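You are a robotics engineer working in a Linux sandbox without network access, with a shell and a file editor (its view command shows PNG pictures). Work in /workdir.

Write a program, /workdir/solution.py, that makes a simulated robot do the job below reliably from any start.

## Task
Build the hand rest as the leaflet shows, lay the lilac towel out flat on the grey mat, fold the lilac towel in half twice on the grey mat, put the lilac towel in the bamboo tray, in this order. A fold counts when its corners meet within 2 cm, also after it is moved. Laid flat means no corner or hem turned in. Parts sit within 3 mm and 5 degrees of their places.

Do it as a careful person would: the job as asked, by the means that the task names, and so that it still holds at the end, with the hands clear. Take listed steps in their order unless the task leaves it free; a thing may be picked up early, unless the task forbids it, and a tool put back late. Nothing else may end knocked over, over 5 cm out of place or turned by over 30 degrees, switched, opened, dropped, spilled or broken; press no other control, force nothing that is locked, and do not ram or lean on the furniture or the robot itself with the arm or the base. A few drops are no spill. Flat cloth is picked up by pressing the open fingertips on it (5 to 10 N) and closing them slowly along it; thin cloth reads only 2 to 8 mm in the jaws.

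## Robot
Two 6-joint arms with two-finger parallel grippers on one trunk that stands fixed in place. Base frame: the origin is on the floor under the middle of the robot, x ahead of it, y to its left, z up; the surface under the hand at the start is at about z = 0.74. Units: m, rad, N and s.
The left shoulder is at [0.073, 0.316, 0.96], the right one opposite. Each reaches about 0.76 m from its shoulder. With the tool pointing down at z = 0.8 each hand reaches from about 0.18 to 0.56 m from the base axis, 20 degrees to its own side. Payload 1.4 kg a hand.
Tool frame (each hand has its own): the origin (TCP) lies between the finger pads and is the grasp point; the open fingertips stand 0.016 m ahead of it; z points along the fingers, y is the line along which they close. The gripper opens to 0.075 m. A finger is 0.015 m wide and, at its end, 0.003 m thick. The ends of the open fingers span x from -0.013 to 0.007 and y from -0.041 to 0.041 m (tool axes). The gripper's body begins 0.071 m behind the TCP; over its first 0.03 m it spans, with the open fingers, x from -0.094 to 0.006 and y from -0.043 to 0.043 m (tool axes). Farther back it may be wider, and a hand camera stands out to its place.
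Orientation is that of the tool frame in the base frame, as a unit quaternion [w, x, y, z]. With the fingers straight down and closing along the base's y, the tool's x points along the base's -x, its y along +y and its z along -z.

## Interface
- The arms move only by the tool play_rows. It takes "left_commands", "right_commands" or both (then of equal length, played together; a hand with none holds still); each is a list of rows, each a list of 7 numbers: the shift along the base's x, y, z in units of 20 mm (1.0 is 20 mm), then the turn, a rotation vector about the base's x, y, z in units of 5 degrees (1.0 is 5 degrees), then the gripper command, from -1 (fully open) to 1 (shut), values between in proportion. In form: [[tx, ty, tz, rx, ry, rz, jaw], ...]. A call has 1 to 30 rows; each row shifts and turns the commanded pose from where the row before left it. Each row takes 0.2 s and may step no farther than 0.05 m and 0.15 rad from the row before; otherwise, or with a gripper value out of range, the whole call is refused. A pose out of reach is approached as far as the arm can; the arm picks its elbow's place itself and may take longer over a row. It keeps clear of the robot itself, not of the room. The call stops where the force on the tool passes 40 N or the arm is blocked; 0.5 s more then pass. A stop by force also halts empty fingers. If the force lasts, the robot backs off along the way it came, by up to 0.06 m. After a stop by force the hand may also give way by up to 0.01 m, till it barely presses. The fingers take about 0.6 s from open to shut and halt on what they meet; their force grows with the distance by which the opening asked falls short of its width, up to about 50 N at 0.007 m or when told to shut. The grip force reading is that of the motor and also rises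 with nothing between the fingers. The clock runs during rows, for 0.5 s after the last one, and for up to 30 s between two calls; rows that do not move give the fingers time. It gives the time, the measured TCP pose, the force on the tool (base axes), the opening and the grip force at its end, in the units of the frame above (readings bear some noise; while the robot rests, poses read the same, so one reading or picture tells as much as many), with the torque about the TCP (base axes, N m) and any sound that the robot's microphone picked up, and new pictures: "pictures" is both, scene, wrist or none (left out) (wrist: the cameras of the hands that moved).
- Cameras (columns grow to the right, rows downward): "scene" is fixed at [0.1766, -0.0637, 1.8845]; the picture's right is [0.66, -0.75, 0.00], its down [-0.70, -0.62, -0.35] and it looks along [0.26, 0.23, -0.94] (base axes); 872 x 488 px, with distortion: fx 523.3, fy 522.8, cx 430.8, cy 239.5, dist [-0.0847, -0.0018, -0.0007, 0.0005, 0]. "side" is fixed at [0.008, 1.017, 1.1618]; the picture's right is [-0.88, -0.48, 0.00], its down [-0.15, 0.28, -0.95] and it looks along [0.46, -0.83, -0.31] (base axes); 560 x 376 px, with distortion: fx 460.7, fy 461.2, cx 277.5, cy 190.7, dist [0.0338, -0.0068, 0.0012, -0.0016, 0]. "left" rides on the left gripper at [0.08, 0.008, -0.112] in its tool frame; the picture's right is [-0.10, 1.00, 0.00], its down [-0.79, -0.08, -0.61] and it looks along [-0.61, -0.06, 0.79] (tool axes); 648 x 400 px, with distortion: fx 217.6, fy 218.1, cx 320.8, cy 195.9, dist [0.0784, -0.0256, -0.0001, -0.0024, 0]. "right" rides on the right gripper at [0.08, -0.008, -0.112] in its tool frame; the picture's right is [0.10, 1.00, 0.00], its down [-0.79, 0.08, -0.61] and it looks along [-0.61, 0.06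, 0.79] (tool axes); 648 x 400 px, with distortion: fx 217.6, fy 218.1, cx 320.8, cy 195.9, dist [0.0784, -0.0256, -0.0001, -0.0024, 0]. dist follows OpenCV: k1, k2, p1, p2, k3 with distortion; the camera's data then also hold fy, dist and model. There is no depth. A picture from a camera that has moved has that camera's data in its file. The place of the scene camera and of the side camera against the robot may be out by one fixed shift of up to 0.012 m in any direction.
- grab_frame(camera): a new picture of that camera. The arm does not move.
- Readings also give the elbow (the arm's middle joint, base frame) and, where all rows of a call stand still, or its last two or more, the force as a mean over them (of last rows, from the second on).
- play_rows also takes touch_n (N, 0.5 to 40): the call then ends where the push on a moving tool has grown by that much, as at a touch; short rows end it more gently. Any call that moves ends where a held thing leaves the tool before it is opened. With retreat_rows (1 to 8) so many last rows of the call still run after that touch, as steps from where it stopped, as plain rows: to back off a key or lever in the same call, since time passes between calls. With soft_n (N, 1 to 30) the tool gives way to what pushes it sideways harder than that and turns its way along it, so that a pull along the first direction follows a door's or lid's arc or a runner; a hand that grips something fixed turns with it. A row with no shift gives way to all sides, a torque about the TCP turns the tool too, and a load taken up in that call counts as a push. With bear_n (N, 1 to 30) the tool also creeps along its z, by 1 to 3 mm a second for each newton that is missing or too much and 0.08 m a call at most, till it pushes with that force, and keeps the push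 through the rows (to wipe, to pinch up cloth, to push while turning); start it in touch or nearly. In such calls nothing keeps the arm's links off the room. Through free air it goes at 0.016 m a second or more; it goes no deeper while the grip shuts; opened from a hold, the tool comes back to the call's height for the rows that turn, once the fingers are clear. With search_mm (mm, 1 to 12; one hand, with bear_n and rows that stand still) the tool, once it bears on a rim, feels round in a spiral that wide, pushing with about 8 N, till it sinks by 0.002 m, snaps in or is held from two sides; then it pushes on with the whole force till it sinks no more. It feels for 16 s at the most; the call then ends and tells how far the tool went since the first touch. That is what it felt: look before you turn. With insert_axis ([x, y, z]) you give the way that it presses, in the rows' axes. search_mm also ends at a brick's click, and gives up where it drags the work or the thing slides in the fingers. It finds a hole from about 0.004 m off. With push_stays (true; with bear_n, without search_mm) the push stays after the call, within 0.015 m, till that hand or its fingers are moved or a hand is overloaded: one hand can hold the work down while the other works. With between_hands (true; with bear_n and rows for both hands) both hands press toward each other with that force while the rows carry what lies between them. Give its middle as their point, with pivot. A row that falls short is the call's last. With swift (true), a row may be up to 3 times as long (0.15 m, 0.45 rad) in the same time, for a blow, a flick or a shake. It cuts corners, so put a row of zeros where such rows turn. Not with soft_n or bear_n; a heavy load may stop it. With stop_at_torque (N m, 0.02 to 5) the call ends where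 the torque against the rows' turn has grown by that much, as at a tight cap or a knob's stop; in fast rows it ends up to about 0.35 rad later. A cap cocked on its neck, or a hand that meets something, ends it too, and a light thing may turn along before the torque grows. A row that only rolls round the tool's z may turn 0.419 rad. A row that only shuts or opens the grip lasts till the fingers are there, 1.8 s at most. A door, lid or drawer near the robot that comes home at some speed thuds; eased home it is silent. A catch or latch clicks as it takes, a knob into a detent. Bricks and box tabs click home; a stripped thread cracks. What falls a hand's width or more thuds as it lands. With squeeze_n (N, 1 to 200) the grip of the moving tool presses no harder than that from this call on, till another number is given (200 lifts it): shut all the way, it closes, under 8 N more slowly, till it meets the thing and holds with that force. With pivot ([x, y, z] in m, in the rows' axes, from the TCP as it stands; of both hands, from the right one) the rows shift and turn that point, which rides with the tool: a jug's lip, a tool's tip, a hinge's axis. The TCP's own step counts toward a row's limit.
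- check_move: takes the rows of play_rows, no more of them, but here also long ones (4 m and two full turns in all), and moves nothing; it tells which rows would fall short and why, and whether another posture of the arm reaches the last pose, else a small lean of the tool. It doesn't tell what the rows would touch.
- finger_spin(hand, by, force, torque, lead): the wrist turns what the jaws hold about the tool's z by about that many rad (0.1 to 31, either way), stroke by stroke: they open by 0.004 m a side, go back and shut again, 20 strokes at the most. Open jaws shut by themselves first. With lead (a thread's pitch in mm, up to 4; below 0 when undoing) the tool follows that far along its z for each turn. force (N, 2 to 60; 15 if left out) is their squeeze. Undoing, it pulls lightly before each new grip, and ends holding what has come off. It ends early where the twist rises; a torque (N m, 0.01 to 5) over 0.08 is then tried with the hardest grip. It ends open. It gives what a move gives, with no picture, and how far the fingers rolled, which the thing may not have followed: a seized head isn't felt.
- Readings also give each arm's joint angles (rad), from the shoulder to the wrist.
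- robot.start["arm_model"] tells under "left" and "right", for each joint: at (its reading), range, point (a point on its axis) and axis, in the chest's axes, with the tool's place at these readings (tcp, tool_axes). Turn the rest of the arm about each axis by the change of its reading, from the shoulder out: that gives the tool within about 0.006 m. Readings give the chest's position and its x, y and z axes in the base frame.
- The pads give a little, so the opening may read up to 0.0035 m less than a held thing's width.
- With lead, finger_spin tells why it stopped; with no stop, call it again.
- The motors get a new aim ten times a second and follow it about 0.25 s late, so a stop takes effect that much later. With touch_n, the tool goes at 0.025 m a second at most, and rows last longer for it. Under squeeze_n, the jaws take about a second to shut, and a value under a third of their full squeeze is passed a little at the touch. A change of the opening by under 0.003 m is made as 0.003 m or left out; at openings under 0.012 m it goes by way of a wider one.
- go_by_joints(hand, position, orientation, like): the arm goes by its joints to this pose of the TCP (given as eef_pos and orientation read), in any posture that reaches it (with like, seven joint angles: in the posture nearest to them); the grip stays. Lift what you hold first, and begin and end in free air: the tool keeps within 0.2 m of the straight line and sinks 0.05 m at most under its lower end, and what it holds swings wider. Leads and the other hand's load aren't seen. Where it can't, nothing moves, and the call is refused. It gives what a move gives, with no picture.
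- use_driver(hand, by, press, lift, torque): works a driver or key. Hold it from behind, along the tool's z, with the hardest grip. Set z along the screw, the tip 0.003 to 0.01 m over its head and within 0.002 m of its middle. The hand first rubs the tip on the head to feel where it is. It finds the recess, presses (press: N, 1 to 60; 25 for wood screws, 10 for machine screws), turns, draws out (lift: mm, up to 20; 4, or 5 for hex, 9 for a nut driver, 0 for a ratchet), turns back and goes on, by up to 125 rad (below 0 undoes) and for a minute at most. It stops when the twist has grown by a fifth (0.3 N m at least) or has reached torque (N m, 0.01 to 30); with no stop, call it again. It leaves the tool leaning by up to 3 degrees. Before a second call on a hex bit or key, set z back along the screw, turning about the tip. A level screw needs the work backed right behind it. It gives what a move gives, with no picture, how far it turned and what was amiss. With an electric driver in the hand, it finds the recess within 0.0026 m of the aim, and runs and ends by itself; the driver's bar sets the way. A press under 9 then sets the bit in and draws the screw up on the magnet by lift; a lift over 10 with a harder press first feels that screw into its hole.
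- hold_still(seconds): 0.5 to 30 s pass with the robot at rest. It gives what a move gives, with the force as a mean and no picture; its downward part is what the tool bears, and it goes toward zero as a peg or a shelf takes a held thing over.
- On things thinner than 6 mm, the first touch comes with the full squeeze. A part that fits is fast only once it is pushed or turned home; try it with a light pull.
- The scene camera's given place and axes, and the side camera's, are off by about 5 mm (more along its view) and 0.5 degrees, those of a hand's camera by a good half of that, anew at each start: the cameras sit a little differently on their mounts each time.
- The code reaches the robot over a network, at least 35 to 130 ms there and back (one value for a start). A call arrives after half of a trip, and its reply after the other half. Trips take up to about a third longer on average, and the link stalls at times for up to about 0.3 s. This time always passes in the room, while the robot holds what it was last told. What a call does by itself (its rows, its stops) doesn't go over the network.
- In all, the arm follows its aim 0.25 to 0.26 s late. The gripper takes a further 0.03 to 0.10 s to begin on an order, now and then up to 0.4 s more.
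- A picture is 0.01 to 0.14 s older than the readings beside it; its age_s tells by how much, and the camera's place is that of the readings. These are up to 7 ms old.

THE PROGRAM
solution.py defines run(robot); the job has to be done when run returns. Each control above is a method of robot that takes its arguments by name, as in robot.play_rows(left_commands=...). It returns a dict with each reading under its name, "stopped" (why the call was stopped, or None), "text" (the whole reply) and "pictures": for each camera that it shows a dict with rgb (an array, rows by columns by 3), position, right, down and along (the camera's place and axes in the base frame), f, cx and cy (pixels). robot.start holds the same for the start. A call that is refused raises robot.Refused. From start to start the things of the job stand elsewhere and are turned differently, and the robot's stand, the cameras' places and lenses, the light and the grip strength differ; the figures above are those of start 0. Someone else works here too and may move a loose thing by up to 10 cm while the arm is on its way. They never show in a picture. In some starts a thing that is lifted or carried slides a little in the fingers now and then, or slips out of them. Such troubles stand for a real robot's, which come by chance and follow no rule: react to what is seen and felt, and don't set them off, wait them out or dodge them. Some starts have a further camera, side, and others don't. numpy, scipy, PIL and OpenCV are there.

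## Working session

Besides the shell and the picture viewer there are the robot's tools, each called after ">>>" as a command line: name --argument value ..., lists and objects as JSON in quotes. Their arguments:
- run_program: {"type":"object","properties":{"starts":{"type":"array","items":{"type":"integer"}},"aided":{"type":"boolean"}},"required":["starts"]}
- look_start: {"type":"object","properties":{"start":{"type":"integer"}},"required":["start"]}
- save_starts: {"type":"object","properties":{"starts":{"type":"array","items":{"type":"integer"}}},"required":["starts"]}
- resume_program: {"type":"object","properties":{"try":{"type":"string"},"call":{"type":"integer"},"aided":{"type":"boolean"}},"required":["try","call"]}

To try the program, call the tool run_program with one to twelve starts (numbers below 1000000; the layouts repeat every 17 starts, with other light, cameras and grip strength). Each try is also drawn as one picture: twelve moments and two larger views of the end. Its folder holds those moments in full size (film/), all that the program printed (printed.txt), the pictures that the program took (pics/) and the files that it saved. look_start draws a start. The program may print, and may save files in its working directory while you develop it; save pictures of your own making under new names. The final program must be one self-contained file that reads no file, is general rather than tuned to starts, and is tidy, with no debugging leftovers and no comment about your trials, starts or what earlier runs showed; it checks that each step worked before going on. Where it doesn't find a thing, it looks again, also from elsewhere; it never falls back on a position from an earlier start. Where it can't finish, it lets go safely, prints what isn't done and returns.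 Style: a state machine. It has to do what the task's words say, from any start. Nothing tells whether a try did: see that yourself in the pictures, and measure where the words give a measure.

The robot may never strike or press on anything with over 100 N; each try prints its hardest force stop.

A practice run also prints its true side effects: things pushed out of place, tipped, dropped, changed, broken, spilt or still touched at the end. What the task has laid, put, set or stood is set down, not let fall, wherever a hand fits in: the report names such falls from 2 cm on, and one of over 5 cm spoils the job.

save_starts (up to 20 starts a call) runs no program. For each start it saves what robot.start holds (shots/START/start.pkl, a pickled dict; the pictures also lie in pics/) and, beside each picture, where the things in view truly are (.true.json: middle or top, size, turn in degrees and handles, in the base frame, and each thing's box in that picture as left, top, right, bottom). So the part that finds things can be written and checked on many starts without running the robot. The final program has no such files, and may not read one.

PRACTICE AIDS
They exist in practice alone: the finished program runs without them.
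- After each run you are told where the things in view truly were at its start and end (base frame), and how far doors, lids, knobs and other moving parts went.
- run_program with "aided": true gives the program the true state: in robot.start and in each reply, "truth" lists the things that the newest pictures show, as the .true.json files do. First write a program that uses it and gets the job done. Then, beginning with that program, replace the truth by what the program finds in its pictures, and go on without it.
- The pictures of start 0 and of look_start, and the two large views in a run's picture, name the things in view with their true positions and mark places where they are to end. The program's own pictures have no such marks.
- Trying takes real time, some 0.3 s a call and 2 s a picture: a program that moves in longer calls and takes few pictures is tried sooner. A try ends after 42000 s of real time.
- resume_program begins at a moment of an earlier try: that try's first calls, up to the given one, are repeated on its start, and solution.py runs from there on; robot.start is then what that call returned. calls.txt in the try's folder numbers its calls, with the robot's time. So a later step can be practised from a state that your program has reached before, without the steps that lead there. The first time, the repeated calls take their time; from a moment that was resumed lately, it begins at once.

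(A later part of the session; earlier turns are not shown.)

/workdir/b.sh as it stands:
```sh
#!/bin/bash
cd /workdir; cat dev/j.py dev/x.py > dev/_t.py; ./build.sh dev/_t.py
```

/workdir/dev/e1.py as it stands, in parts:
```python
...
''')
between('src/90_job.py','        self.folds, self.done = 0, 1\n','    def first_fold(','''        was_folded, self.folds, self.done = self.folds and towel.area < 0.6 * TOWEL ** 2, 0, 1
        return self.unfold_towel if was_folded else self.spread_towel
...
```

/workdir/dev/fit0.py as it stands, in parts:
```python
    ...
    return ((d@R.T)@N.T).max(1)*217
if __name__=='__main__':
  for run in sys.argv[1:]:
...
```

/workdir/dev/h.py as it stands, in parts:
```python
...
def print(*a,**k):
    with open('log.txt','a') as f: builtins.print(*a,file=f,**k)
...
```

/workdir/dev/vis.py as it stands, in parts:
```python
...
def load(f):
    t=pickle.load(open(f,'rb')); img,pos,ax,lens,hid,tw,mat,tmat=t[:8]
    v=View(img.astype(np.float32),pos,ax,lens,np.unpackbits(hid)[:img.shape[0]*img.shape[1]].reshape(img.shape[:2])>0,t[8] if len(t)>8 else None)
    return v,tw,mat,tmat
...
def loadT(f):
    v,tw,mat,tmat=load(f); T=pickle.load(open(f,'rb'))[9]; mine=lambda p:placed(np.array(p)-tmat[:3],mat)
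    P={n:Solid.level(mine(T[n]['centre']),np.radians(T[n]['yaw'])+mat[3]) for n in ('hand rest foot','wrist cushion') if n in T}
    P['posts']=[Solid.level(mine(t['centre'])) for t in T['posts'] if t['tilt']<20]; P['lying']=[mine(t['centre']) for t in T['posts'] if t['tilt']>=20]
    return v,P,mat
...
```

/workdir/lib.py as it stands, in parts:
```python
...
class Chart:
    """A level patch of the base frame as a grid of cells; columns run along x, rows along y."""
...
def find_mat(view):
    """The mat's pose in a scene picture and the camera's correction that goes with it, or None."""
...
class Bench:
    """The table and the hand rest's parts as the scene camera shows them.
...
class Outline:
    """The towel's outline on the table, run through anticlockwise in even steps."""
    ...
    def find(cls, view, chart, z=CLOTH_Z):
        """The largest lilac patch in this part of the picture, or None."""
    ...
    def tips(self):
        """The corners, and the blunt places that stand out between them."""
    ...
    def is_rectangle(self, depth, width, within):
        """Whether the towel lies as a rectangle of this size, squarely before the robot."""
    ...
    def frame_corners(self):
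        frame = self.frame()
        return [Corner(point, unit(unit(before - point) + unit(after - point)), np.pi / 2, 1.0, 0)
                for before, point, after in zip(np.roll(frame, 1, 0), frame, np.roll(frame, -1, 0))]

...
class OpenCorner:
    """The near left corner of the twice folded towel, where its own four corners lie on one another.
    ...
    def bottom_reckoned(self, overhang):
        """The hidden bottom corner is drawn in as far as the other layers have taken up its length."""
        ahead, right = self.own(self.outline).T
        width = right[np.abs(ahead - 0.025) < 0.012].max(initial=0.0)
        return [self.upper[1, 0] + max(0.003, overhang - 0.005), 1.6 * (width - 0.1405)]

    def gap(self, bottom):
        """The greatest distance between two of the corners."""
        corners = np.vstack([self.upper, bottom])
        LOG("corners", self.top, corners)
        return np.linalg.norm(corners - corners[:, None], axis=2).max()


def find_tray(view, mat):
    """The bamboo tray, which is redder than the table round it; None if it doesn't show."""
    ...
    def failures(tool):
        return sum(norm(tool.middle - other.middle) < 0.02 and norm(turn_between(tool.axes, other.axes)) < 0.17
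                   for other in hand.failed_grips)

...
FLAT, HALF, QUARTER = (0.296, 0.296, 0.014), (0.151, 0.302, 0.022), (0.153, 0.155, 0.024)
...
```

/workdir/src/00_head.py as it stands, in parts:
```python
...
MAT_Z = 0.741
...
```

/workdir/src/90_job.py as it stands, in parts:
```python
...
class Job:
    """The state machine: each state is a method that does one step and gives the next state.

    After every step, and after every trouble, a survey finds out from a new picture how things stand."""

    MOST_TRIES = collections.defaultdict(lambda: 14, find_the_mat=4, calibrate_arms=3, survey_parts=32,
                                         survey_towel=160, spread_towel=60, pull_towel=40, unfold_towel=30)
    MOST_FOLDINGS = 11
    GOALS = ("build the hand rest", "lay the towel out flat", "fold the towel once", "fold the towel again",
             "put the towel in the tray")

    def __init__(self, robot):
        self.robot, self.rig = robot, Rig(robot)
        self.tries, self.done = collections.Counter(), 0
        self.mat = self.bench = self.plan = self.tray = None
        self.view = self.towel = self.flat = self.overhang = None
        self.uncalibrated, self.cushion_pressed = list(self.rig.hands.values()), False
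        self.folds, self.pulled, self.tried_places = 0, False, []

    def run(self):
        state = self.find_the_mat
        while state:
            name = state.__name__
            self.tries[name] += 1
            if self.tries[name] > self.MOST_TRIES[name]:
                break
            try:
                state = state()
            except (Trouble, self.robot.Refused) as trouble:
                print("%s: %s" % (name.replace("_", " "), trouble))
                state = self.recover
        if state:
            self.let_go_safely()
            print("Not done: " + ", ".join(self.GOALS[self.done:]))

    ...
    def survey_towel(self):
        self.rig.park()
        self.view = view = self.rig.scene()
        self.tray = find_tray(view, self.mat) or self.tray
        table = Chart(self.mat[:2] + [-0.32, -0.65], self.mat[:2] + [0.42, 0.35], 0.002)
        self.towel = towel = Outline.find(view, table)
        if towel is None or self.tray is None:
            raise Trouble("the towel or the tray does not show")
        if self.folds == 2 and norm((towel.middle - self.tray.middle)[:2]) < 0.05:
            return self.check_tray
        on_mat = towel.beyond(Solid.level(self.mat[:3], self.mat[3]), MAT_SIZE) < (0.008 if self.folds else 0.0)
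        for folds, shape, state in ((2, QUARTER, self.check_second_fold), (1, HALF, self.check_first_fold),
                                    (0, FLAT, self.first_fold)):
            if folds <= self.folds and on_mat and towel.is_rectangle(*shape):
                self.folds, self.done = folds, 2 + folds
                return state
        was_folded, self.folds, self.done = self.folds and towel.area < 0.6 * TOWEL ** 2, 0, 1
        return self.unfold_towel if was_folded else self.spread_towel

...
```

```bash
cd /workdir && cat src/57_assembly.py
```

```text
# ---------------------------------------------------------------------------------------------
# Building the hand rest
# ---------------------------------------------------------------------------------------------

OFF_MAT = 0.12
SPINS = np.arange(0, 2 * np.pi, np.pi / 10)


def tips_at(point, axes):
    """The tool with the lowest corner of its fingertips at the point's height, and their middle over the point."""
    ends = np.array([[-0.011, 0, TIP], [0.007, 0, TIP]]) @ axes.T
    return Solid(point - at_height(ends.mean(0), ends[:, 2].min()), axes)


def foot_grips():
    """Across the foot's middle; or, only to slide it, by the middle hole and an end hole or a long side."""
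    for half, tilt in itertools.product((0.0, np.pi), np.arange(0.0, 0.6, 0.05)):
        yield Grip(0.5 * tilt + 0.1, tips_at(-0.004 * UP, tool_axes(half, tilt)), OPEN, 0.069, LIFTS)
        for (across, opening, width), sign in itertools.product(((X, 0.067, 0.051), (Y, 0.041, 0.027)), (1, -1)):
            point = at_height(sign * across * (opening / 2 + 0.0015), FOOT[2] / 2 - 0.008)
            tool = tips_at(point, tool_axes(heading(across) - np.pi / 2 + half, tilt))
            yield Grip(0.5 * abs(tilt - 0.1) + 0.1 * across[1], tool, opening, width, LIFTS[:1])


def foot_hooks():
    """The shut fingers hooked into the middle hole, to draw a far foot nearer without turning it."""
    for spin, tilt in itertools.product(SPINS, np.arange(0.3, 0.9, 0.05)):
        tool = tips_at(0.006 * bearing(spin) + (FOOT[2] / 2 - 0.008) * UP, tool_axes(spin, tilt))
        yield Grip(tilt, tool, 0.0, 0.0, [0.0])


def post_grip(tilt, below=0.012):
    return Grip(tilt, Solid((POST_LENGTH / 2 - below) * UP + 0.003 * -X, tool_axes(0.0, tilt)), 0.046, 0.021)


def cushion_grips():
    """Across the cushion's middle, where it has no leaning to tip in the fingers."""
    for tilt in np.arange(0.0, 0.8, 0.05):
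        yield Grip(tilt, Solid(-0.003 * X + 0.002 * UP, tool_axes(0.0, tilt)), OPEN, 0.053)


def spine(middles, yaw, size):
    """Points along the middle line of a long part, for each of its places."""
    return middles[:, None] + np.linspace(-0.5, 0.5, 9)[:, None] * (size[0] - 0.7 * size[1]) * bearing(yaw)[:2]


def least_on(bench, field, middles, yaw, size):
    """The least that a field of distances leaves beside a long part, for each of its places."""
    return sample(field, bench.chart.cells(spine(middles, yaw, size))).min(1) - 0.55 * size[1]


def spot_costs(hand, bench, middles, yaw, size, off_mat):
    """What speaks against these places for a long part: being near the mat, or too far or too near for the arm."""
    outward = middles - SHOULDER[hand.side][:2]
    crowding = np.maximum(0, off_mat - least_on(bench, bench.off_mat, middles, yaw, size))
    return (100 * crowding ** 2 + 15 * np.maximum(0, np.linalg.norm(outward, axis=1) - 0.44)
            + 8 * np.maximum(0, 0.28 - spine(middles, yaw, size)[..., 0].min(1))
            + 0.1 * np.abs(wrap(yaw - np.arctan2(outward[:, 1], outward[:, 0]), np.pi)))


def spots_for(hand, bench, thing, size, room, off_mat, sliding=False):
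    """The best free place for a long part at each turn, with its cost; when sliding, with a free way there."""
    middles, spots = bench.chart.points[::4, ::4].reshape(-1, 2), []
    shift = middles - thing.middle[:2]
    for twist in np.linspace(-np.pi / 2, np.pi / 2, 13):
        free = least_on(bench, room, middles, thing.yaw + twist, size)
        cost = (spot_costs(hand, bench, middles, thing.yaw + twist, size, off_mat) + 10 * (free < 0.012)
                + 12 * np.maximum(0, 0.03 - free) + 0.3 * np.linalg.norm(shift, axis=1))
        for share in np.linspace(0.2, 0.85, 5) if sliding else []:
            cost += 10 * (least_on(bench, room, middles - (1 - share) * shift, thing.yaw + share * twist, size) < 0.005)
        if cost.min() < 10:
            middle = at_height(middles[cost.argmin()], thing.middle[2])
            spots.append((cost.min(), Solid.level(middle, thing.yaw + twist)))
    return spots


def foot_spots(hand, bench, sliding, *gone):
    return spots_for(hand, bench, bench.foot, FOOT, bench.room((bench.foot, FOOT), *gone), OFF_MAT, sliding)


def foot_cost(hand, bench, foot):
    return spot_costs(hand, bench, foot.middle[None, :2], foot.yaw, FOOT, OFF_MAT)[0]


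def cushion_is_in_the_way(hand, bench):
    """Whether the foot would find a much better place if the cushion were gone."""
    now, then = (min([cost for cost, _ in foot_spots(hand, bench, False, *gone)], default=10.0)
                 for gone in ([], [(bench.cushion, CUSHION)]))
    return then < min(now, foot_cost(hand, bench, bench.foot)) - 0.4


def plan_foot(hand, bench):
    """A move that takes the foot to a place clearly better for building and for the towel; None if there is none."""
    foot, spots = bench.foot, foot_spots(hand, bench, True) + foot_spots(hand, bench, False)
    nearer = [Solid(foot.toward(spot, share).middle, foot.axes) for _, spot in spots for share in (0.3, 0.5, 0.7)]

    def plan(grips, goals):
        goals = [(cost, goal) for cost, goal in goals if cost < foot_cost(hand, bench, foot) - 0.3]
        return plan_transfer(hand, FOOT, [(foot, grip) for grip in grips], goals, bench.obstacles(foot))

    is_far = norm((foot.middle - SHOULDER[hand.side])[:2]) > 0.52
    return (plan(foot_grips(), spots)
            or plan(foot_hooks(), [(foot_cost(hand, bench, spot), spot) for spot in nearer if is_far]))


def seen_again(fit, view, guess, name):
    solid, share = fit_about(fit, view, guess)
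    LOG("share", name, share, solid.middle - guess.middle)
    if share < 0.62:
        raise Trouble("the %s is not where it was" % name)
    return solid


def move_foot(hand, plan):
    with Load(hand, plan, "foot") as load:
        foot = seen_again(fit_foot, load.hover(plan.thing.raised(0.024)), plan.thing, "foot")
        hand.rig.log("foot", foot, plan)
        load.take(foot, 0.018, 25 if plan.lift < 0.01 else 200)
        load.seen_at(Solid(at_height(load.place.middle, plan.thing.middle[2]), foot.axes))
        if plan.lift:
            load.carry(plan.goal)
            load.lower(plan.goal, min(plan.lift, 0.008))
        else:
            load.drag(plan.goal, 8)
        hand.rig.note("carried")
        load.release()


def take_post(load, bench, post):
    """Looks at the post again from above and takes it."""
    others = [other for other in bench.posts + bench.seated() if other is not post]
    seen = post_near(load.hover(load.plan.thing.raised(0.05)), post, others)
    load.hand.rig.log("post", seen, load.plan)
    if seen is None or stands(seen) != stands(post) or norm(seen.middle - post.middle) > 0.025:
        bench.close_looks += [seen] if seen else []
        raise Trouble("the post is not where it was")
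    twist = 0.0 if stands(post) else wrap(heading(seen.axes[:, 2]) - heading(post.axes[:, 2]), np.pi)
    seen = Solid(seen.middle, turn(twist * UP) @ load.plan.thing.axes)
    load.take(seen, 0.034, 40)
    load.seen_at(seen)


def standing_grips(hand, post):
    radial = azimuth(hand.side, post.middle)
    return [(post.spun(radial + spin), post_grip(tilt)._replace(cost=tilt + 0.05 * abs(wrap(spin))))
            for spin in SPINS for tilt in np.arange(0.0, 0.85, 0.1)]


def lying_grips(post):
    """Across a lying post by either end, with the tool leaning along it one way or the other."""
    for half, tilt in itertools.product((0.0, np.pi), np.arange(-0.65, 0.8, 0.05)):
        thing = Solid(post.middle, turn(half * UP) @ post.axes)
        lying = lying_post(post.middle[:2], 0.0, post.middle[2] - POST[0] / 2)
        tool = tips_at(lying.middle + [0.012 * np.sign(-tilt), 0.0, -0.008], tool_axes(0.0, tilt))
        yield thing, Grip(0.3 * abs(tilt), lying.relative(tool), 0.046, 0.021)


def post_spots(hand, bench, post):
    """A few free places for a post that are in easy reach, with their costs."""
    room, points = bench.room((post, POST))[::4, ::4].ravel(), bench.chart.points[::4, ::4].reshape(-1, 2)
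    reach = np.linalg.norm(points - SHOULDER[hand.side][:2], axis=1)
    cost = (10 * np.maximum(0, 0.06 - room) + 3 * np.abs(reach - 0.37)
            + np.linalg.norm(points - post.middle[:2], axis=1) + 10 * (room < 0.025)
            + 0.4 * (bench.off_mat[::4, ::4].ravel() < 0.02))
    for _ in range(8):
        best = cost.argmin()
        if cost[best] < 10:
            yield cost[best], points[best]
        cost = np.where(np.linalg.norm(points - points[best], axis=1) < 0.05, np.inf, cost)


def stand_post_up(hand, bench, post):
    """Stands a fallen post on its end; if it lies badly for that, lays it where that can be done."""
    choices, spots = list(lying_grips(post)), list(post_spots(hand, bench, post))
    upright = [(cost, standing_post(place).spun(spin).spun(half, Y))
               for cost, place in spots for spin in SPINS[::2] for half in (0.0, np.pi)]
    across = [(cost + 0.6, lying_post(place, azimuth(hand.side, place) + sign * np.pi / 2))
              for cost, place in spots for sign in (1, -1)]
    plan = plan_transfer(hand, POST, choices, upright + across, bench.obstacles(post))
    if plan is None:
        raise Trouble("there is no way to pick a fallen post up")
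    with Load(hand, plan, "post") as load:
        take_post(load, bench, post)
        load.carry(plan.goal)
        load.lower(plan.goal, 0.01)
        hand.rig.note("stood")
        load.release()


def behind_posts(view, posts):
    """The view with what these posts hide blanked out."""
    view = view.standing(view.position, view.axes)
    for post in posts:
        view.hidden = view.hidden | grown(post_pixels(view, post), 2)
    return view


def fit_one_post(hand, bench, post):
    """Takes a standing post and pushes it home in an empty hole."""
    empty = [hole for hole, filled in zip(HOLES, bench.filled) if not filled]
    hole = max(empty, key=lambda hole: norm(bench.foot.points(hole) - post.middle))
    seat = Solid.level(seated_post(bench.foot, hole).middle, azimuth(hand.side, bench.foot.points(hole)))
    plan = plan_transfer(hand, POST, standing_grips(hand, post),
                         [(0.1 * abs(wrap(spin)), seat.spun(spin)) for spin in SPINS], bench.obstacles(post))
    if plan is None:
        raise Trouble("there is no way to take a post to the foot")

    def sight(seat):
        view = hand.look()
        held = fit_post(view, load.place, IN_HAND, on_wood=False)[0]
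        foot = seen_again(fit_foot, behind_posts(view, [held] + bench.seated()),
                          bench.foot.nudged(np.r_[seat.middle - plan.goal.middle, 0, 0, 0]), "foot")
        found = Solid(seated_post(foot, hole).middle, seat.axes)
        held = fit_post(view, held.raised(found.middle[2] - seat.middle[2]), IN_HAND, on_wood=False)[0]
        hand.rig.log("over", foot, load.place.relative(held))
        hand.rig.note("over")
        if norm((held.middle - load.place.middle)[:2]) > 0.007:
            raise Trouble("the post has turned in the fingers")
        load.seen_at(Solid(held.middle, load.place.axes))
        return found

    with Load(hand, plan, "post") as load:
        take_post(load, bench, post)
        aside = bench.foot.axes[:, 1] * np.copysign(0.016, bench.foot.own(SHOULDER[hand.side])[1])
        load.carry(plan.goal.nudged(np.r_[aside + HOLE_DEPTH * UP, 0, 0, 0]))
        load.fit_into(plan.goal, HOLE_DEPTH, aside, sight)


def plan_cushion(hand, bench, goals):
    """The load of the cushion for one of the goals; a hand that must lean across it rolls it as it closes."""
    choices = [(bench.cushion.spun(half).spun(roll, X).raised(0.03 * abs(roll)),
                grip._replace(cost=grip.cost + 1.5 * abs(roll)))
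               for half in (0.0, np.pi) for roll in np.arange(-0.35, 0.36, 0.07) for grip in cushion_grips()]
    plan = plan_transfer(hand, CUSHION, choices, goals, bench.obstacles(bench.cushion))
    if plan is None:
        raise Trouble("there is no way to move the cushion")
    return Load(hand, plan, "cushion")


def take_cushion(load, bench):
    view = load.hover(load.plan.thing.raised(0.06), *bench.cushion.points(BOX_CORNERS * CUSHION))
    cushion = seen_again(fit_cushion, view, bench.cushion, "cushion")
    load.hand.rig.log("cushion", cushion, 1.0, load.plan)
    load.hand.rig.note("cushion", load.hand)
    thing = cushion.carrying(bench.cushion.relative(load.plan.thing))
    load.take(thing, 0.04, 45)
    along = thing.axes[:, 0]
    load.seen_at(load.place.nudged(np.r_[along * (along @ (thing.middle - load.place.middle)), 0, 0, 0]))


def shelve_cushion(hand, bench):
    """Sets the cushion down on the mat for the time being."""
    room = np.where(bench.off_mat < 0.02, bench.room((bench.cushion, CUSHION)), 0.0)
    spots = spots_for(hand, bench, bench.cushion, CUSHION, room, -1.0)
    with plan_cushion(hand, bench, [(cost, spot.spun(half)) for cost, spot in spots for half in (0.0, np.pi)]) as load:
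        take_cushion(load, bench)
        load.carry(load.plan.goal)
        load.lower(load.plan.goal, 0.008)
        load.release()


def fit_the_cushion(hand, bench):
    """Takes the cushion and pushes its sockets home over the posts."""
    with plan_cushion(hand, bench, [(0.0, seated_cushion(bench.foot).spun(half)) for half in (0.0, np.pi)]) as load:
        goal = load.plan.goal
        view = load.hover(goal.raised(SOCKET_DEPTH + 0.004), *bench.foot.points(BOX_CORNERS * FOOT))
        foot = seen_again(fit_foot, behind_posts(view, bench.seated()), bench.foot, "foot")
        hand.rig.log("foot", foot)
        hand.rig.note("foot", hand)
        seat = seated_cushion(foot).carrying(seated_cushion(bench.foot).relative(goal))
        take_cushion(load, bench)
        aside = 0.015 * seat.axes[:, 1]
        load.carry(seat.nudged(np.r_[aside + SOCKET_DEPTH * UP, 0, 0, 0]))
        hand.rig.note("carried")
        load.fit_into(seat, SOCKET_DEPTH, aside)
```

```bash
cd /workdir && cat dev/vis.py | head -50; cat > dev/t_mem.py <<'E'
from vis import *
import resource,time
def rss(t): print(t,resource.getrusage(resource.RUSAGE_SELF).ru_maxrss//1024,'MB',round(time.process_time(),1))
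rss('start')
f=sorted(glob.glob('/workdir/runs/084*/s*_survey_parts_scene.pkl'))[0]
v,P,mat=loadT(f); b=Bench(v,mat); rss('bench')
find_tray(v,mat); rss('tray')
Outline.find(v,Chart(mat[:2] + [-0.32, -0.65], mat[:2] + [0.42, 0.35], 0.002)); rss('outline')
find_mat(v); rss('mat')
E
cd dev && python3 t_mem.py
```

```text
import sys; sys.path.insert(0,'/workdir')
from lib import *
import pickle,glob,os
np.set_printoptions(precision=3,suppress=True,linewidth=200)
def load(f):
    t=pickle.load(open(f,'rb')); img,pos,ax,lens,hid,tw,mat,tmat=t[:8]
    v=View(img.astype(np.float32),pos,ax,lens,np.unpackbits(hid)[:img.shape[0]*img.shape[1]].reshape(img.shape[:2])>0,t[8] if len(t)>8 else None)
    return v,tw,mat,tmat
def show(v,ch,o,W,z=0.745,marks=(),tag=''):
    d,sh=ch.drawn(v,z); d[~sh]*=0.4; k=W/max(ch.shape)
    g=np.log(0.45)/np.log(d.mean()/255); im=cv2.resize((255*(d/255)**min(g,1)).astype(np.uint8)[:,:,::-1].transpose(1,0,2)[::-1,::-1].copy(),None,fx=k,fy=k)
    P=lambda p:tuple(int(round(x)) for x in ((np.array(ch.shape)-0.5-ch.cells(p)[::-1])*k-0.5))
    if o:
        for p in o.points[::2]: cv2.circle(im,P(p),0,(0,255,255),1)
        for c in o.corners():
            cv2.line(im,P(c.tip),P(c.tip+0.02*c.inward),(0,0,255),1); cv2.putText(im,f'{c.score*100:.0f}',P(c.tip-0.012*c.inward),0,0.45,(0,0,255),1)
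    for p in marks: cv2.circle(im,P(p),4,(0,255,0),1)
    out=np.zeros((W,W,3),np.uint8); out[:im.shape[0],:im.shape[1]]=im[:W,:W]; cv2.putText(out,tag,(3,14),0,0.45,(0,255,0),1); return out
def sheet(ims,cols):
    while len(ims)%cols: ims.append(ims[0]*0)
    cv2.imwrite('/workdir/my/a.png',np.vstack([np.hstack(ims[i:i+cols]) for i in range(0,len(ims),cols)]))
def loadT(f):
    v,tw,mat,tmat=load(f); T=pickle.load(open(f,'rb'))[9]; mine=lambda p:placed(np.array(p)-tmat[:3],mat)
    P={n:Solid.level(mine(T[n]['centre']),np.radians(T[n]['yaw'])+mat[3]) for n in ('hand rest foot','wrist cushion') if n in T}
    P['posts']=[Solid.level(mine(t['centre'])) for t in T['posts'] if t['tilt']<20]; P['lying']=[mine(t['centre']) for t in T['posts'] if t['tilt']>=20]
    return v,P,mat
def overlay(v,pts,centre,half,W,tag=''):
    k=W/(2*half); c=np.array(centre).round(); M=np.array([[k,0,-k*(c[0]-half)],[0,k,-k*(c[1]-half)]])
    im=cv2.warpAffine(v.image[:,:,::-1],M,(W,W),flags=cv2.INTER_CUBIC).clip(0,255); g=np.log(0.45)/np.log(max(im.mean(),20)/255); im=(255*(im/255)**min(g,1)).astype(np.uint8)
    for p in pts:
        px=v.pixels(p)
        for q in px[v.shows(px)]: cv2.circle(im,tuple((M@np.r_[q,1]*16).round().astype(int).tolist()),14,(255,0,0),-1,cv2.LINE_AA,4)
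    im=np.ascontiguousarray(im[::-1,::-1]); cv2.putText(im,tag,(3,14),0,0.45,(0,255,0),1); return im
start 78 MB 0.5
bench 120 MB 1.2
tray 121 MB 1.3
outline 141 MB 1.4
mat 141 MB 1.5
```

```bash
cd /workdir && grep -l CRASH runs/*/log.txt; for f in $(grep -l CRASH runs/*/log.txt | tail -5); do echo $f; grep -A30 CRASH $f | tail -5; done; ls runs/*/s*_survey_towel_scene.pkl | wc -l; cat src/40_calib.py | sed -n 1,174p
```

```text
1575
# ---------------------------------------------------------------------------------------------
# Calibration on the mat
# ---------------------------------------------------------------------------------------------

# Where a hand looks at the mat from: offset from its middle (for the left hand), yaw and tilt.
MAT_VIEWS = [(-0.08, 0.10, 0.24, 0.0, -0.3), (-0.08, -0.05, 0.12, -0.9, 0.0), (-0.12, 0.0, 0.20, -1.4, -0.2),
             (0.05, 0.12, 0.12, 0.0, 0.1), (0.05, 0.0, 0.14, 0.3, 0.45), (-0.05, 0.05, 0.12, 1.0, 0.0),
             (0.0, 0.15, 0.20, 1.4, -0.1), (-0.05, 0.15, 0.11, -0.4, -0.3), (-0.05, 0.36, 0.16, -1.6, 0.0),
             (-0.1, 0.42, 0.20, -1.9, -0.1)]
SCENE_SPREAD = np.array([0.008, 0.008, 0.015, 0.009, 0.009, 0.009])


class Chart:
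    """A level patch of the base frame as a grid of cells; columns run along x, rows along y."""

    def __init__(self, low, high, cell):
        self.low, self.cell = np.array(low[:2], float), cell
        columns, rows = np.ceil((np.array(high[:2]) - self.low) / cell).astype(int)
        self.shape = rows, columns
        self.points = self.low + cell * np.stack(np.meshgrid(np.arange(columns), np.arange(rows)), -1)

    @classmethod
    def around(cls, middle, half, cell):
        return cls(np.asarray(middle)[:2] - half, np.asarray(middle)[:2] + half, cell)

    def cells(self, points):
        return (np.asarray(points)[..., :2] - self.low) / self.cell

    def place(self, cells):
        return self.low + self.cell * np.asarray(cells, float)

    def under(self, points):
        """The cells within the convex hull of the points."""
        hull = cv2.convexHull(self.cells(points).round().astype(np.int32))
        return cv2.fillConvexPoly(np.zeros(self.shape, np.uint8), hull, 1) > 0

    def drawn(self, view, z, image=None):
        """The picture laid onto this patch at height z, and which cells it shows."""
        pixels = view.pixels(np.dstack([self.points, np.full(self.shape, z)])).astype(np.float32)
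        image = view.image if image is None else image.astype(np.float32)
        drawn = cv2.remap(image, pixels[..., 0], pixels[..., 1], cv2.INTER_LINEAR, borderMode=cv2.BORDER_REPLICATE)
        return drawn, view.shows(pixels)

    def best_rectangle(self, signal, size, band, yaws):
        """Where the signal is highest just inside such a rectangle against just outside: score, place, yaw."""
        reach = int(norm(size[:2]) / 2 / self.cell + band / self.cell) + 2
        grid = self.cell * np.stack(np.meshgrid(*[np.arange(-reach, reach + 1)] * 2), -1)
        best = -np.inf, None, None
        for yaw in yaws:
            beyond = (np.abs(grid @ turn(yaw * UP)[:2, :2]) - np.array(size[:2]) / 2).max(-1)
            inner, outer = (beyond < 0) & (beyond > -band), (beyond > 0) & (beyond < band)
            kernel = (inner / inner.sum() - outer / outer.sum()).astype(np.float32)
            score = cv2.filter2D(signal.astype(np.float32), -1, kernel, borderType=cv2.BORDER_REPLICATE)
            cell = np.unravel_index(np.argmax(score), score.shape)
            best = max(best, (float(score[cell]), self.points[cell], float(yaw)), key=lambda found: found[0])
        return best


def warmth(image):
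    return (image[..., 0] - image[..., 2]) / (image[..., 0] + image[..., 2] + 10)


def mat_signal(view):
    """Rises from the grey mat to the wooden table."""
    image = blur(view.image, 1.0)
    return (image[..., 0] - image[..., 2]) / np.median(image[~view.hidden])


def flat_outline(size, pose, step):
    """Points, outward normals and tangents of a level rectangle."""
    points, outward = rectangle(size, step)
    outward = outward @ turn(pose[3] * UP).T
    return placed(points, pose), outward, np.cross(UP, outward)


def find_mat(view):
    """The mat's pose in a scene picture and the camera's correction that goes with it, or None."""
    chart = Chart((0.05, -0.6), (0.95, 0.6), 0.005)
    image, _ = chart.drawn(view, MAT_Z, blur(view.image, 1.0))
    cool = -np.clip(warmth(image), -0.15, 0.3)
    _, middle, yaw = chart.best_rectangle(cool, MAT_SIZE, 0.02, np.radians(np.arange(-44, 46, 2)))
    signal = mat_signal(view)
    pose, _ = fit_outlines(lambda x: [(view, signal, *flat_outline(MAT_SIZE, x, 0.005))],
                           [*middle, MAT_Z, yaw], [0.02, 0.02, 1e-6, 0.05], (6, 4), 0.03)
    outline = flat_outline(MAT_SIZE, pose, 0.005)
    change, share = fit_outlines(lambda x: [(view.nudged(x), signal, *outline)], np.zeros(6), SCENE_SPREAD,
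                                 (4, 2), 0.03)
    return (pose, change) if share > 0.55 else None


def fit_mount(side, shots):
    """How the hand's camera sits off its mount, from the gripper's outline in its pictures."""
    poses = [(read_pose(reply, side), view) for view, reply in shots]
    position = np.mean([axes.T @ (view.position - tcp) for (tcp, axes), view in poses], 0)
    axes = Rotation.from_matrix([axes.T @ view.axes for (_, axes), view in poses]).mean().as_matrix()
    view = shots[0][0].standing(position, axes)
    signal = blur(np.log(10 + np.percentile([shot.image.mean(2) for shot, _ in shots], 75, axis=0)), 0.7)
    mirror = np.array([1.0, SIGN[side], 1.0])
    points = np.linspace(GRIPPER_EDGES[:, 0], GRIPPER_EDGES[:, 1], 12, axis=1).reshape(-1, 3) * mirror
    along = np.repeat(unit(GRIPPER_EDGES[:, 1] - GRIPPER_EDGES[:, 0]), 12, 0) * mirror
    outward = SIGN[side] * unit(np.cross(along, points - position))
    fits = [fit_outlines(lambda x: [(view.nudged(x), signal, points, outward, along)], [0, 0, depth, 0, 0, 0],
                         MOUNT_SPREAD, (20, 12, 8, 4, 2), 0.03) for depth in (0.0, -0.007, 0.007)]
    first = max(fits, key=lambda fit: fit[1])[0]
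    return fit_outlines(lambda x: [(view.nudged(x), signal, points, outward, along)], first * [1, 1, 1, 0, 0, 0],
                        MOUNT_SPREAD, (4, 2), 0.03)


def mat_border(view, mat):
    """Pixels on edges that have the mat's grey on one side and the table's wood on the other."""
    inside = view.pixels(placed(np.dstack(np.meshgrid(*[np.linspace(-0.14, 0.14, 15)] * 2, 0.0)).reshape(-1, 3), mat))
    inside = inside[view.shows(inside)]
    if len(inside) < 10:
        return np.zeros((0, 2))
    image = blur(view.image, 1.0)
    image /= np.median(sample(image, inside), 0) + 1
    signal = image[..., 0] - image[..., 2]
    slope = np.dstack([cv2.Sobel(signal, -1, 1, 0), cv2.Sobel(signal, -1, 0, 1)]) / 8
    pixels = np.argwhere(np.linalg.norm(slope, axis=2) > 0.05)[:, ::-1]
    normals = unit(slope[pixels[:, 1], pixels[:, 0]])
    edges, rise = steepest_rise(signal, pixels, normals, 1)
    grey, wood = sample(image, edges - 4 * normals), sample(image, edges + 4 * normals)
    keep = (rise > 0) & (np.linalg.norm(edges - pixels, axis=1) < 0.5) & view.shows(edges, 5)
    keep &= (np.abs(np.log(grey.mean(1) + 1e-3)) < 0.4) & (np.ptp(grey, axis=1) < 0.15 * grey.mean(1))
    keep &= (wood[:, 0] > 1.4 * wood[:, 2]) & (2 * wood[:, 1] > 0.97 * (wood[:, 0] + wood[:, 2]))
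    keep &= wood.mean(1) > 1.05 * grey.mean(1)
    local = (view.on_level(edges, MAT_Z) - mat[:3]) @ turn(mat[3] * UP)
    keep &= np.abs((np.abs(local[:, :2]) - np.array(MAT_SIZE) / 2).max(1)) < 0.08
    return edges[keep]


def fit_arm(hand, shots, mat):
    """The arm's errors that put the mat's border where it belongs in all of its pictures, and the share that fits."""
    corners = placed(np.array([[1, 1, 0], [-1, 1, 0], [-1, -1, 0], [1, -1, 0]]) * [*MAT_SIZE, 0] / 2, mat)
    parts = []
    for raw, reply in shots:
        border = mat_border(hand.corrected(raw, reply), mat)
        if len(border) > 30:
            view = raw.nudged(hand.mount)
            rays = view.rays(border[np.linspace(0, len(border) - 1, 150).astype(int)]) @ view.axes
            parts.append((Posture(hand.side, *read_pose(reply, hand.side)), view, rays))
    if len(parts) < 4:
        return hand.errors, 0.0

    def misses(x):
        out = []
        for posture, view, rays in parts:
            position, axes = posture.truly(x * ARM_SPREAD, view.position, view.axes)
            planes = unit(np.cross(corners - position, np.roll(corners, -1, 0) - position))
            out.append((rays @ axes.T @ planes.T).max(1) * view.lens[0][0, 0])
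        return np.concatenate(out)

    x = hand.errors / ARM_SPREAD
    for scale in (12, 12, 4, 4, 1.5, 0.7, 0.7):
        x = robust_step(misses, x, scale, 3.0)
    return x * ARM_SPREAD, float(np.mean(np.abs(misses(x)) < 1.5))


def calibrate(hand, mat):
    """Looks at the mat from many postures, and learns how the arm and its camera truly stand."""
    rig, sign, shots = hand.rig, SIGN[hand.side], []
    hand.opening = OPEN
    for dx, dy, dz, yaw, tilt in MAT_VIEWS:
        tips = mat[:3] + [dx, sign * dy, dz - TIP]
        axes = tool_axes(azimuth(hand.side, tips) + sign * yaw, tilt, azimuth(hand.side, tips))
        if tilt + hand.least_tilt(tips, axes) < 0.8:
            rig.follow({hand.side: hand.swing(*hand.route([tips], [axes])[0])})
            shots.append((rig.grab(hand.side), rig.reply))
    rig.park(hand)
    hand.mount, mount_share = fit_mount(hand.side, shots)
    hand.errors, arm_share = fit_arm(hand, shots, mat)
    rig.greys[hand.side] = mat_colour([hand.corrected(*shot) for shot in shots], mat)
    LOG("cal", hand.side, len(shots), mount_share, arm_share)
    return min(mount_share, arm_share) > 0.7
```

```bash
cd /workdir && cat > dev/t_fuzz.py <<'E'
from vis import *
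from multiprocessing import Pool
import traceback,collections,warnings
def one(f):
    try: v,tw,mat,tmat=load(f)
    except Exception: return 'unreadable'
    if v.grey is None: return 'nogrey'
    try:
        tray=find_tray(v,mat)
        t=Outline.find(v,Chart(mat[:2] + [-0.32, -0.65], mat[:2] + [0.42, 0.35], 0.002))
        if t is None: return 'notowel'
        r=[t.is_rectangle(*s) for s in (QUARTER,HALF,FLAT)]
        t.frame_corners(); t.tips()
        if r[0]:
            c=OpenCorner(v,t.middle,MAT_Z); c.gap(c.bottom_reckoned(0.01))
        return 'ok' if tray else 'notray'
    except Exception: return f+traceback.format_exc()
if __name__=='__main__':
    fs=sorted(glob.glob('/workdir/runs/*/s*_survey_towel_scene.pkl'))
    with Pool(2) as p: R=p.map(one,fs,8)
    for k,n in collections.Counter(R).items(): print(n,k)
E
cd dev && time python3 t_fuzz.py 2>&1 | tail -40
```

```text
1573 ok
2 notray
real	2m59.333s
user	5m34.135s
sys	0m17.343s
```

```bash
cd /workdir && cat runs/0[78]*/log.txt runs/087*/printed.txt | grep -E '^(first fold|second fold|put away|spread towel|pull towel|unfold towel|survey towel|check).*:' | sort | uniq -c | sort -rn; grep -c -E '^== first_fold' runs/0[78]*/log.txt | awk -F: '{s+=$2} END {print s}'; grep -c -E '^(first fold|second fold):' runs/0[678]*/log.txt | grep -v ':0'
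```

```text
     24 second fold: a hand did not get over the towel
     20 second fold: both layers of the doubled towel could not be pinched
     17 put away: the folded towel's closed corner could not be pinched
     17 first fold: a hand with the towel was stopped on its way
     16 spread towel: a hand with the towel was stopped on its way
     11 unfold towel: the towel could not be pinched
     11 spread towel: the towel slipped out of the fingers
     10 unfold towel: a hand did not get over the towel
      9 spread towel: a hand did not get down to the towel
      7 spread towel: a hand did not get over the towel
      4 spread towel: a corner of the towel is not where it was
      3 pull towel: a hand did not get down to the towel
      3 first fold: the towel slipped out of the fingers
      2 second fold: the doubled towel's edge is out of reach
      2 put away: the towel slipped out of the fingers
      1 unfold towel: the towel slipped out of the fingers
      1 unfold towel: a hand did not get down to the towel
      1 pull towel: a hand with the towel was stopped on its way
      1 pull towel: a hand did not get over the towel
164
runs/074_start27/log.txt:2
runs/079_start34/log.txt:7
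runs/079_start40/log.txt:7
runs/079_start42/log.txt:2
runs/079_start44/log.txt:5
runs/080_start46/log.txt:2
runs/080_start47/log.txt:2
runs/080_start48/log.txt:2
runs/080_start52/log.txt:1
runs/080_start53/log.txt:2
runs/080_start55/log.txt:4
runs/080_start56/log.txt:2
runs/080_start57/log.txt:2
runs/081_start59/log.txt:4
runs/081_start60/log.txt:1
runs/081_start61/log.txt:2
runs/081_start64/log.txt:3
runs/081_start66/log.txt:2
runs/081_start67/log.txt:3
runs/081_start68/log.txt:1
runs/081_start69/log.txt:4
runs/081_start70/log.txt:3
runs/081_start72/log.txt:1
runs/081_start73/log.txt:2
```

```bash
cd /workdir && cp dev/x.py dev/x_pat.py && cp -r src my/src_ctx14 && python3 - <<'E'
p='src/90_job.py'; s=open(p).read()
def rep(a,b):
    global s
    assert s.count(a)==1,a
    s=s.replace(a,b)
rep('''    MOST_TRIES = collections.defaultdict(lambda: 14, find_the_mat=4, calibrate_arms=3, survey_parts=32,
                                         survey_towel=160, spread_towel=60, pull_towel=40, unfold_towel=30)
    MOST_FOLDINGS = 11
''','''    MOST_TRIES = collections.defaultdict(lambda: 30, find_the_mat=4, calibrate_arms=3, survey_parts=32,
                                         survey_towel=280, spread_towel=100, pull_towel=70, unfold_towel=50)
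    MOST_FOLDINGS = 20
''')
rep('''        self.tries, self.done = collections.Counter(), 0
''','''        self.tries, self.failures, self.done = collections.Counter(), collections.Counter(), 0
''')
rep('''                state = state()
            except (Trouble, self.robot.Refused) as trouble:
                print("%s: %s" % (name.replace("_", " "), trouble))
''','''                state = state()
                self.failures[name] = 0
            except (Trouble, self.robot.Refused, *UNREADABLE) as trouble:
                print("%s: %s" % (name.replace("_", " "), trouble))
                self.failures[name] += 1
''')
rep('''            return self.check_tray
        on_mat''','''            return self.check_tray
        if any(self.failures[step] >= 3 for step in ("first_fold", "second_fold", "put_away")):
            self.failures.clear()
            return self.fold_anew
        on_mat''')
open(p,'w').write(s)
p='src/00_head.py'; s=open(p).read()
s+='''

# What the fits raise where a picture shows too little to work with.
UNREADABLE = (ArithmeticError, LookupError, ValueError, cv2.error)
'''
open(p,'w').write(s)
E
echo "DevJob.KEEP=('check_tray','first_fold','second_fold')
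DevJob.MOST_FOLDINGS=5" > dev/x.py; ./b.sh
```

```text
2588 solution.py
```

>>> run_program --starts '[136,151,153]' --aided true

```text
start 136: the program ran to its end; ended at 1507 s after 934 calls; force stops 0; side effects: none; picture: runs/093_start136/film.png
truly, at the start (base frame, m): hand rest foot middle [0.501, 0.342, 0.75], turned -159.0 degrees; wrist cushion middle [0.499, 0.481, 0.76], turned -3.0 degrees; gold post middle [0.276, 0.423, 0.772], turned 84.0 degrees; gold post middle [0.305, 0.332, 0.772], turned -16.0 degrees; gold post middle [0.288, 0.472, 0.772], turned -135.0 degrees; lilac towel middle [0.339, -0.218, 0.76], its own corners [[0.403, -0.126, 0.743], [0.368, -0.259, 0.743], [0.385, -0.331, 0.743], [0.221, -0.157, 0.749]], 36% lying open; grey mat top [0.412, 0.1, 0.741], turned -90.0 degrees; tray top [0.577, -0.23, 0.745], turned -90.0 degrees; bamboo tray middle [0.577, -0.23, 0.752], turned -90.0 degrees
truly, at the end (base frame, m): hand rest foot middle [0.39, 0.593, 0.749], turned -144.0 degrees; wrist cushion middle [0.39, 0.594, 0.821], turned 36.0 degrees; gold post middle [0.447, 0.634, 0.779], turned 94.0 degrees; gold post middle [0.39, 0.593, 0.779], turned -142.0 degrees; gold post middle [0.332, 0.552, 0.779], turned 168.0 degrees; lilac towel middle [0.569, -0.23, 0.757], its own corners [[0.523, -0.156, 0.764], [0.495, -0.146, 0.76], [0.495, -0.15, 0.749], [0.505, -0.17, 0.748]], 28% lying open; grey mat top [0.412, 0.1, 0.741], turned -90.0 degrees; tray top [0.577, -0.23, 0.745], turned -90.0 degrees

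start 151: the program ran to its end; ended at 665 s after 417 calls; force stops 0; side effects: none; picture: runs/093_start151/film.png
truly, at the start (base frame, m): hand rest foot middle [0.577, 0.367, 0.75], turned 45.0 degrees; wrist cushion middle [0.411, 0.507, 0.76], turned 1.0 degrees; gold post middle [0.421, 0.426, 0.772], turned -106.0 degrees; gold post middle [0.339, 0.568, 0.772], turned 125.0 degrees; gold post middle [0.347, 0.389, 0.772], turned -55.0 degrees; lilac towel middle [0.451, -0.23, 0.761], its own corners [[0.549, -0.17, 0.743], [0.489, -0.274, 0.743], [0.484, -0.34, 0.75], [0.357, -0.132, 0.75]], 30% lying open; grey mat top [0.512, 0.15, 0.741], turned -90.0 degrees; tray top [0.677, -0.18, 0.745], turned -90.0 degrees
truly, at the end (base frame, m): hand rest foot middle [0.451, 0.511, 0.749], turned 135.0 degrees; wrist cushion middle [0.451, 0.51, 0.821], turned -45.0 degrees; gold post middle [0.401, 0.56, 0.779], turned -88.0 degrees; gold post middle [0.5, 0.462, 0.779], turned 119.0 degrees; gold post middle [0.451, 0.511, 0.779], turned -44.0 degrees; lilac towel middle [0.671, -0.185, 0.757], its own corners [[0.602, -0.115, 0.749], [0.603, -0.121, 0.764], [0.614, -0.104, 0.762], [0.606, -0.109, 0.763]], 27% lying open; grey mat top [0.512, 0.15, 0.741], turned -90.0 degrees; tray top [0.677, -0.18, 0.745], turned -90.0 degrees

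start 153: the program ran to its end; ended at 1203 s after 751 calls; force stops 0; side effects: none; picture: runs/093_start153/film.png
truly, at the start (base frame, m): hand rest foot middle [0.501, 0.342, 0.75], turned -159.0 degrees; wrist cushion middle [0.499, 0.481, 0.76], turned -3.0 degrees; gold post middle [0.276, 0.423, 0.772], turned 84.0 degrees; gold post middle [0.305, 0.332, 0.772], turned -16.0 degrees; gold post middle [0.288, 0.472, 0.772], turned -135.0 degrees; lilac towel middle [0.339, -0.218, 0.76], its own corners [[0.403, -0.126, 0.743], [0.368, -0.259, 0.743], [0.385, -0.331, 0.743], [0.221, -0.157, 0.749]], 36% lying open; grey mat top [0.412, 0.1, 0.741], turned -90.0 degrees; tray top [0.577, -0.23, 0.745], turned -90.0 degrees; bamboo tray middle [0.577, -0.23, 0.752], turned -90.0 degrees
truly, at the end (base frame, m): hand rest foot middle [0.386, 0.591, 0.749], turned -145.0 degrees; wrist cushion middle [0.387, 0.591, 0.821], turned 35.0 degrees; gold post middle [0.387, 0.592, 0.779], turned 98.0 degrees; gold post middle [0.329, 0.551, 0.779], turned 22.0 degrees; gold post middle [0.444, 0.632, 0.779], turned -149.0 degrees; lilac towel middle [0.578, -0.232, 0.757], its own corners [[0.51, -0.159, 0.761], [0.504, -0.179, 0.769], [0.504, -0.163, 0.748], [0.501, -0.161, 0.754]], 27% lying open; grey mat top [0.412, 0.1, 0.741], turned -90.0 degrees; tray top [0.577, -0.23, 0.745], turned -90.0 degrees
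```

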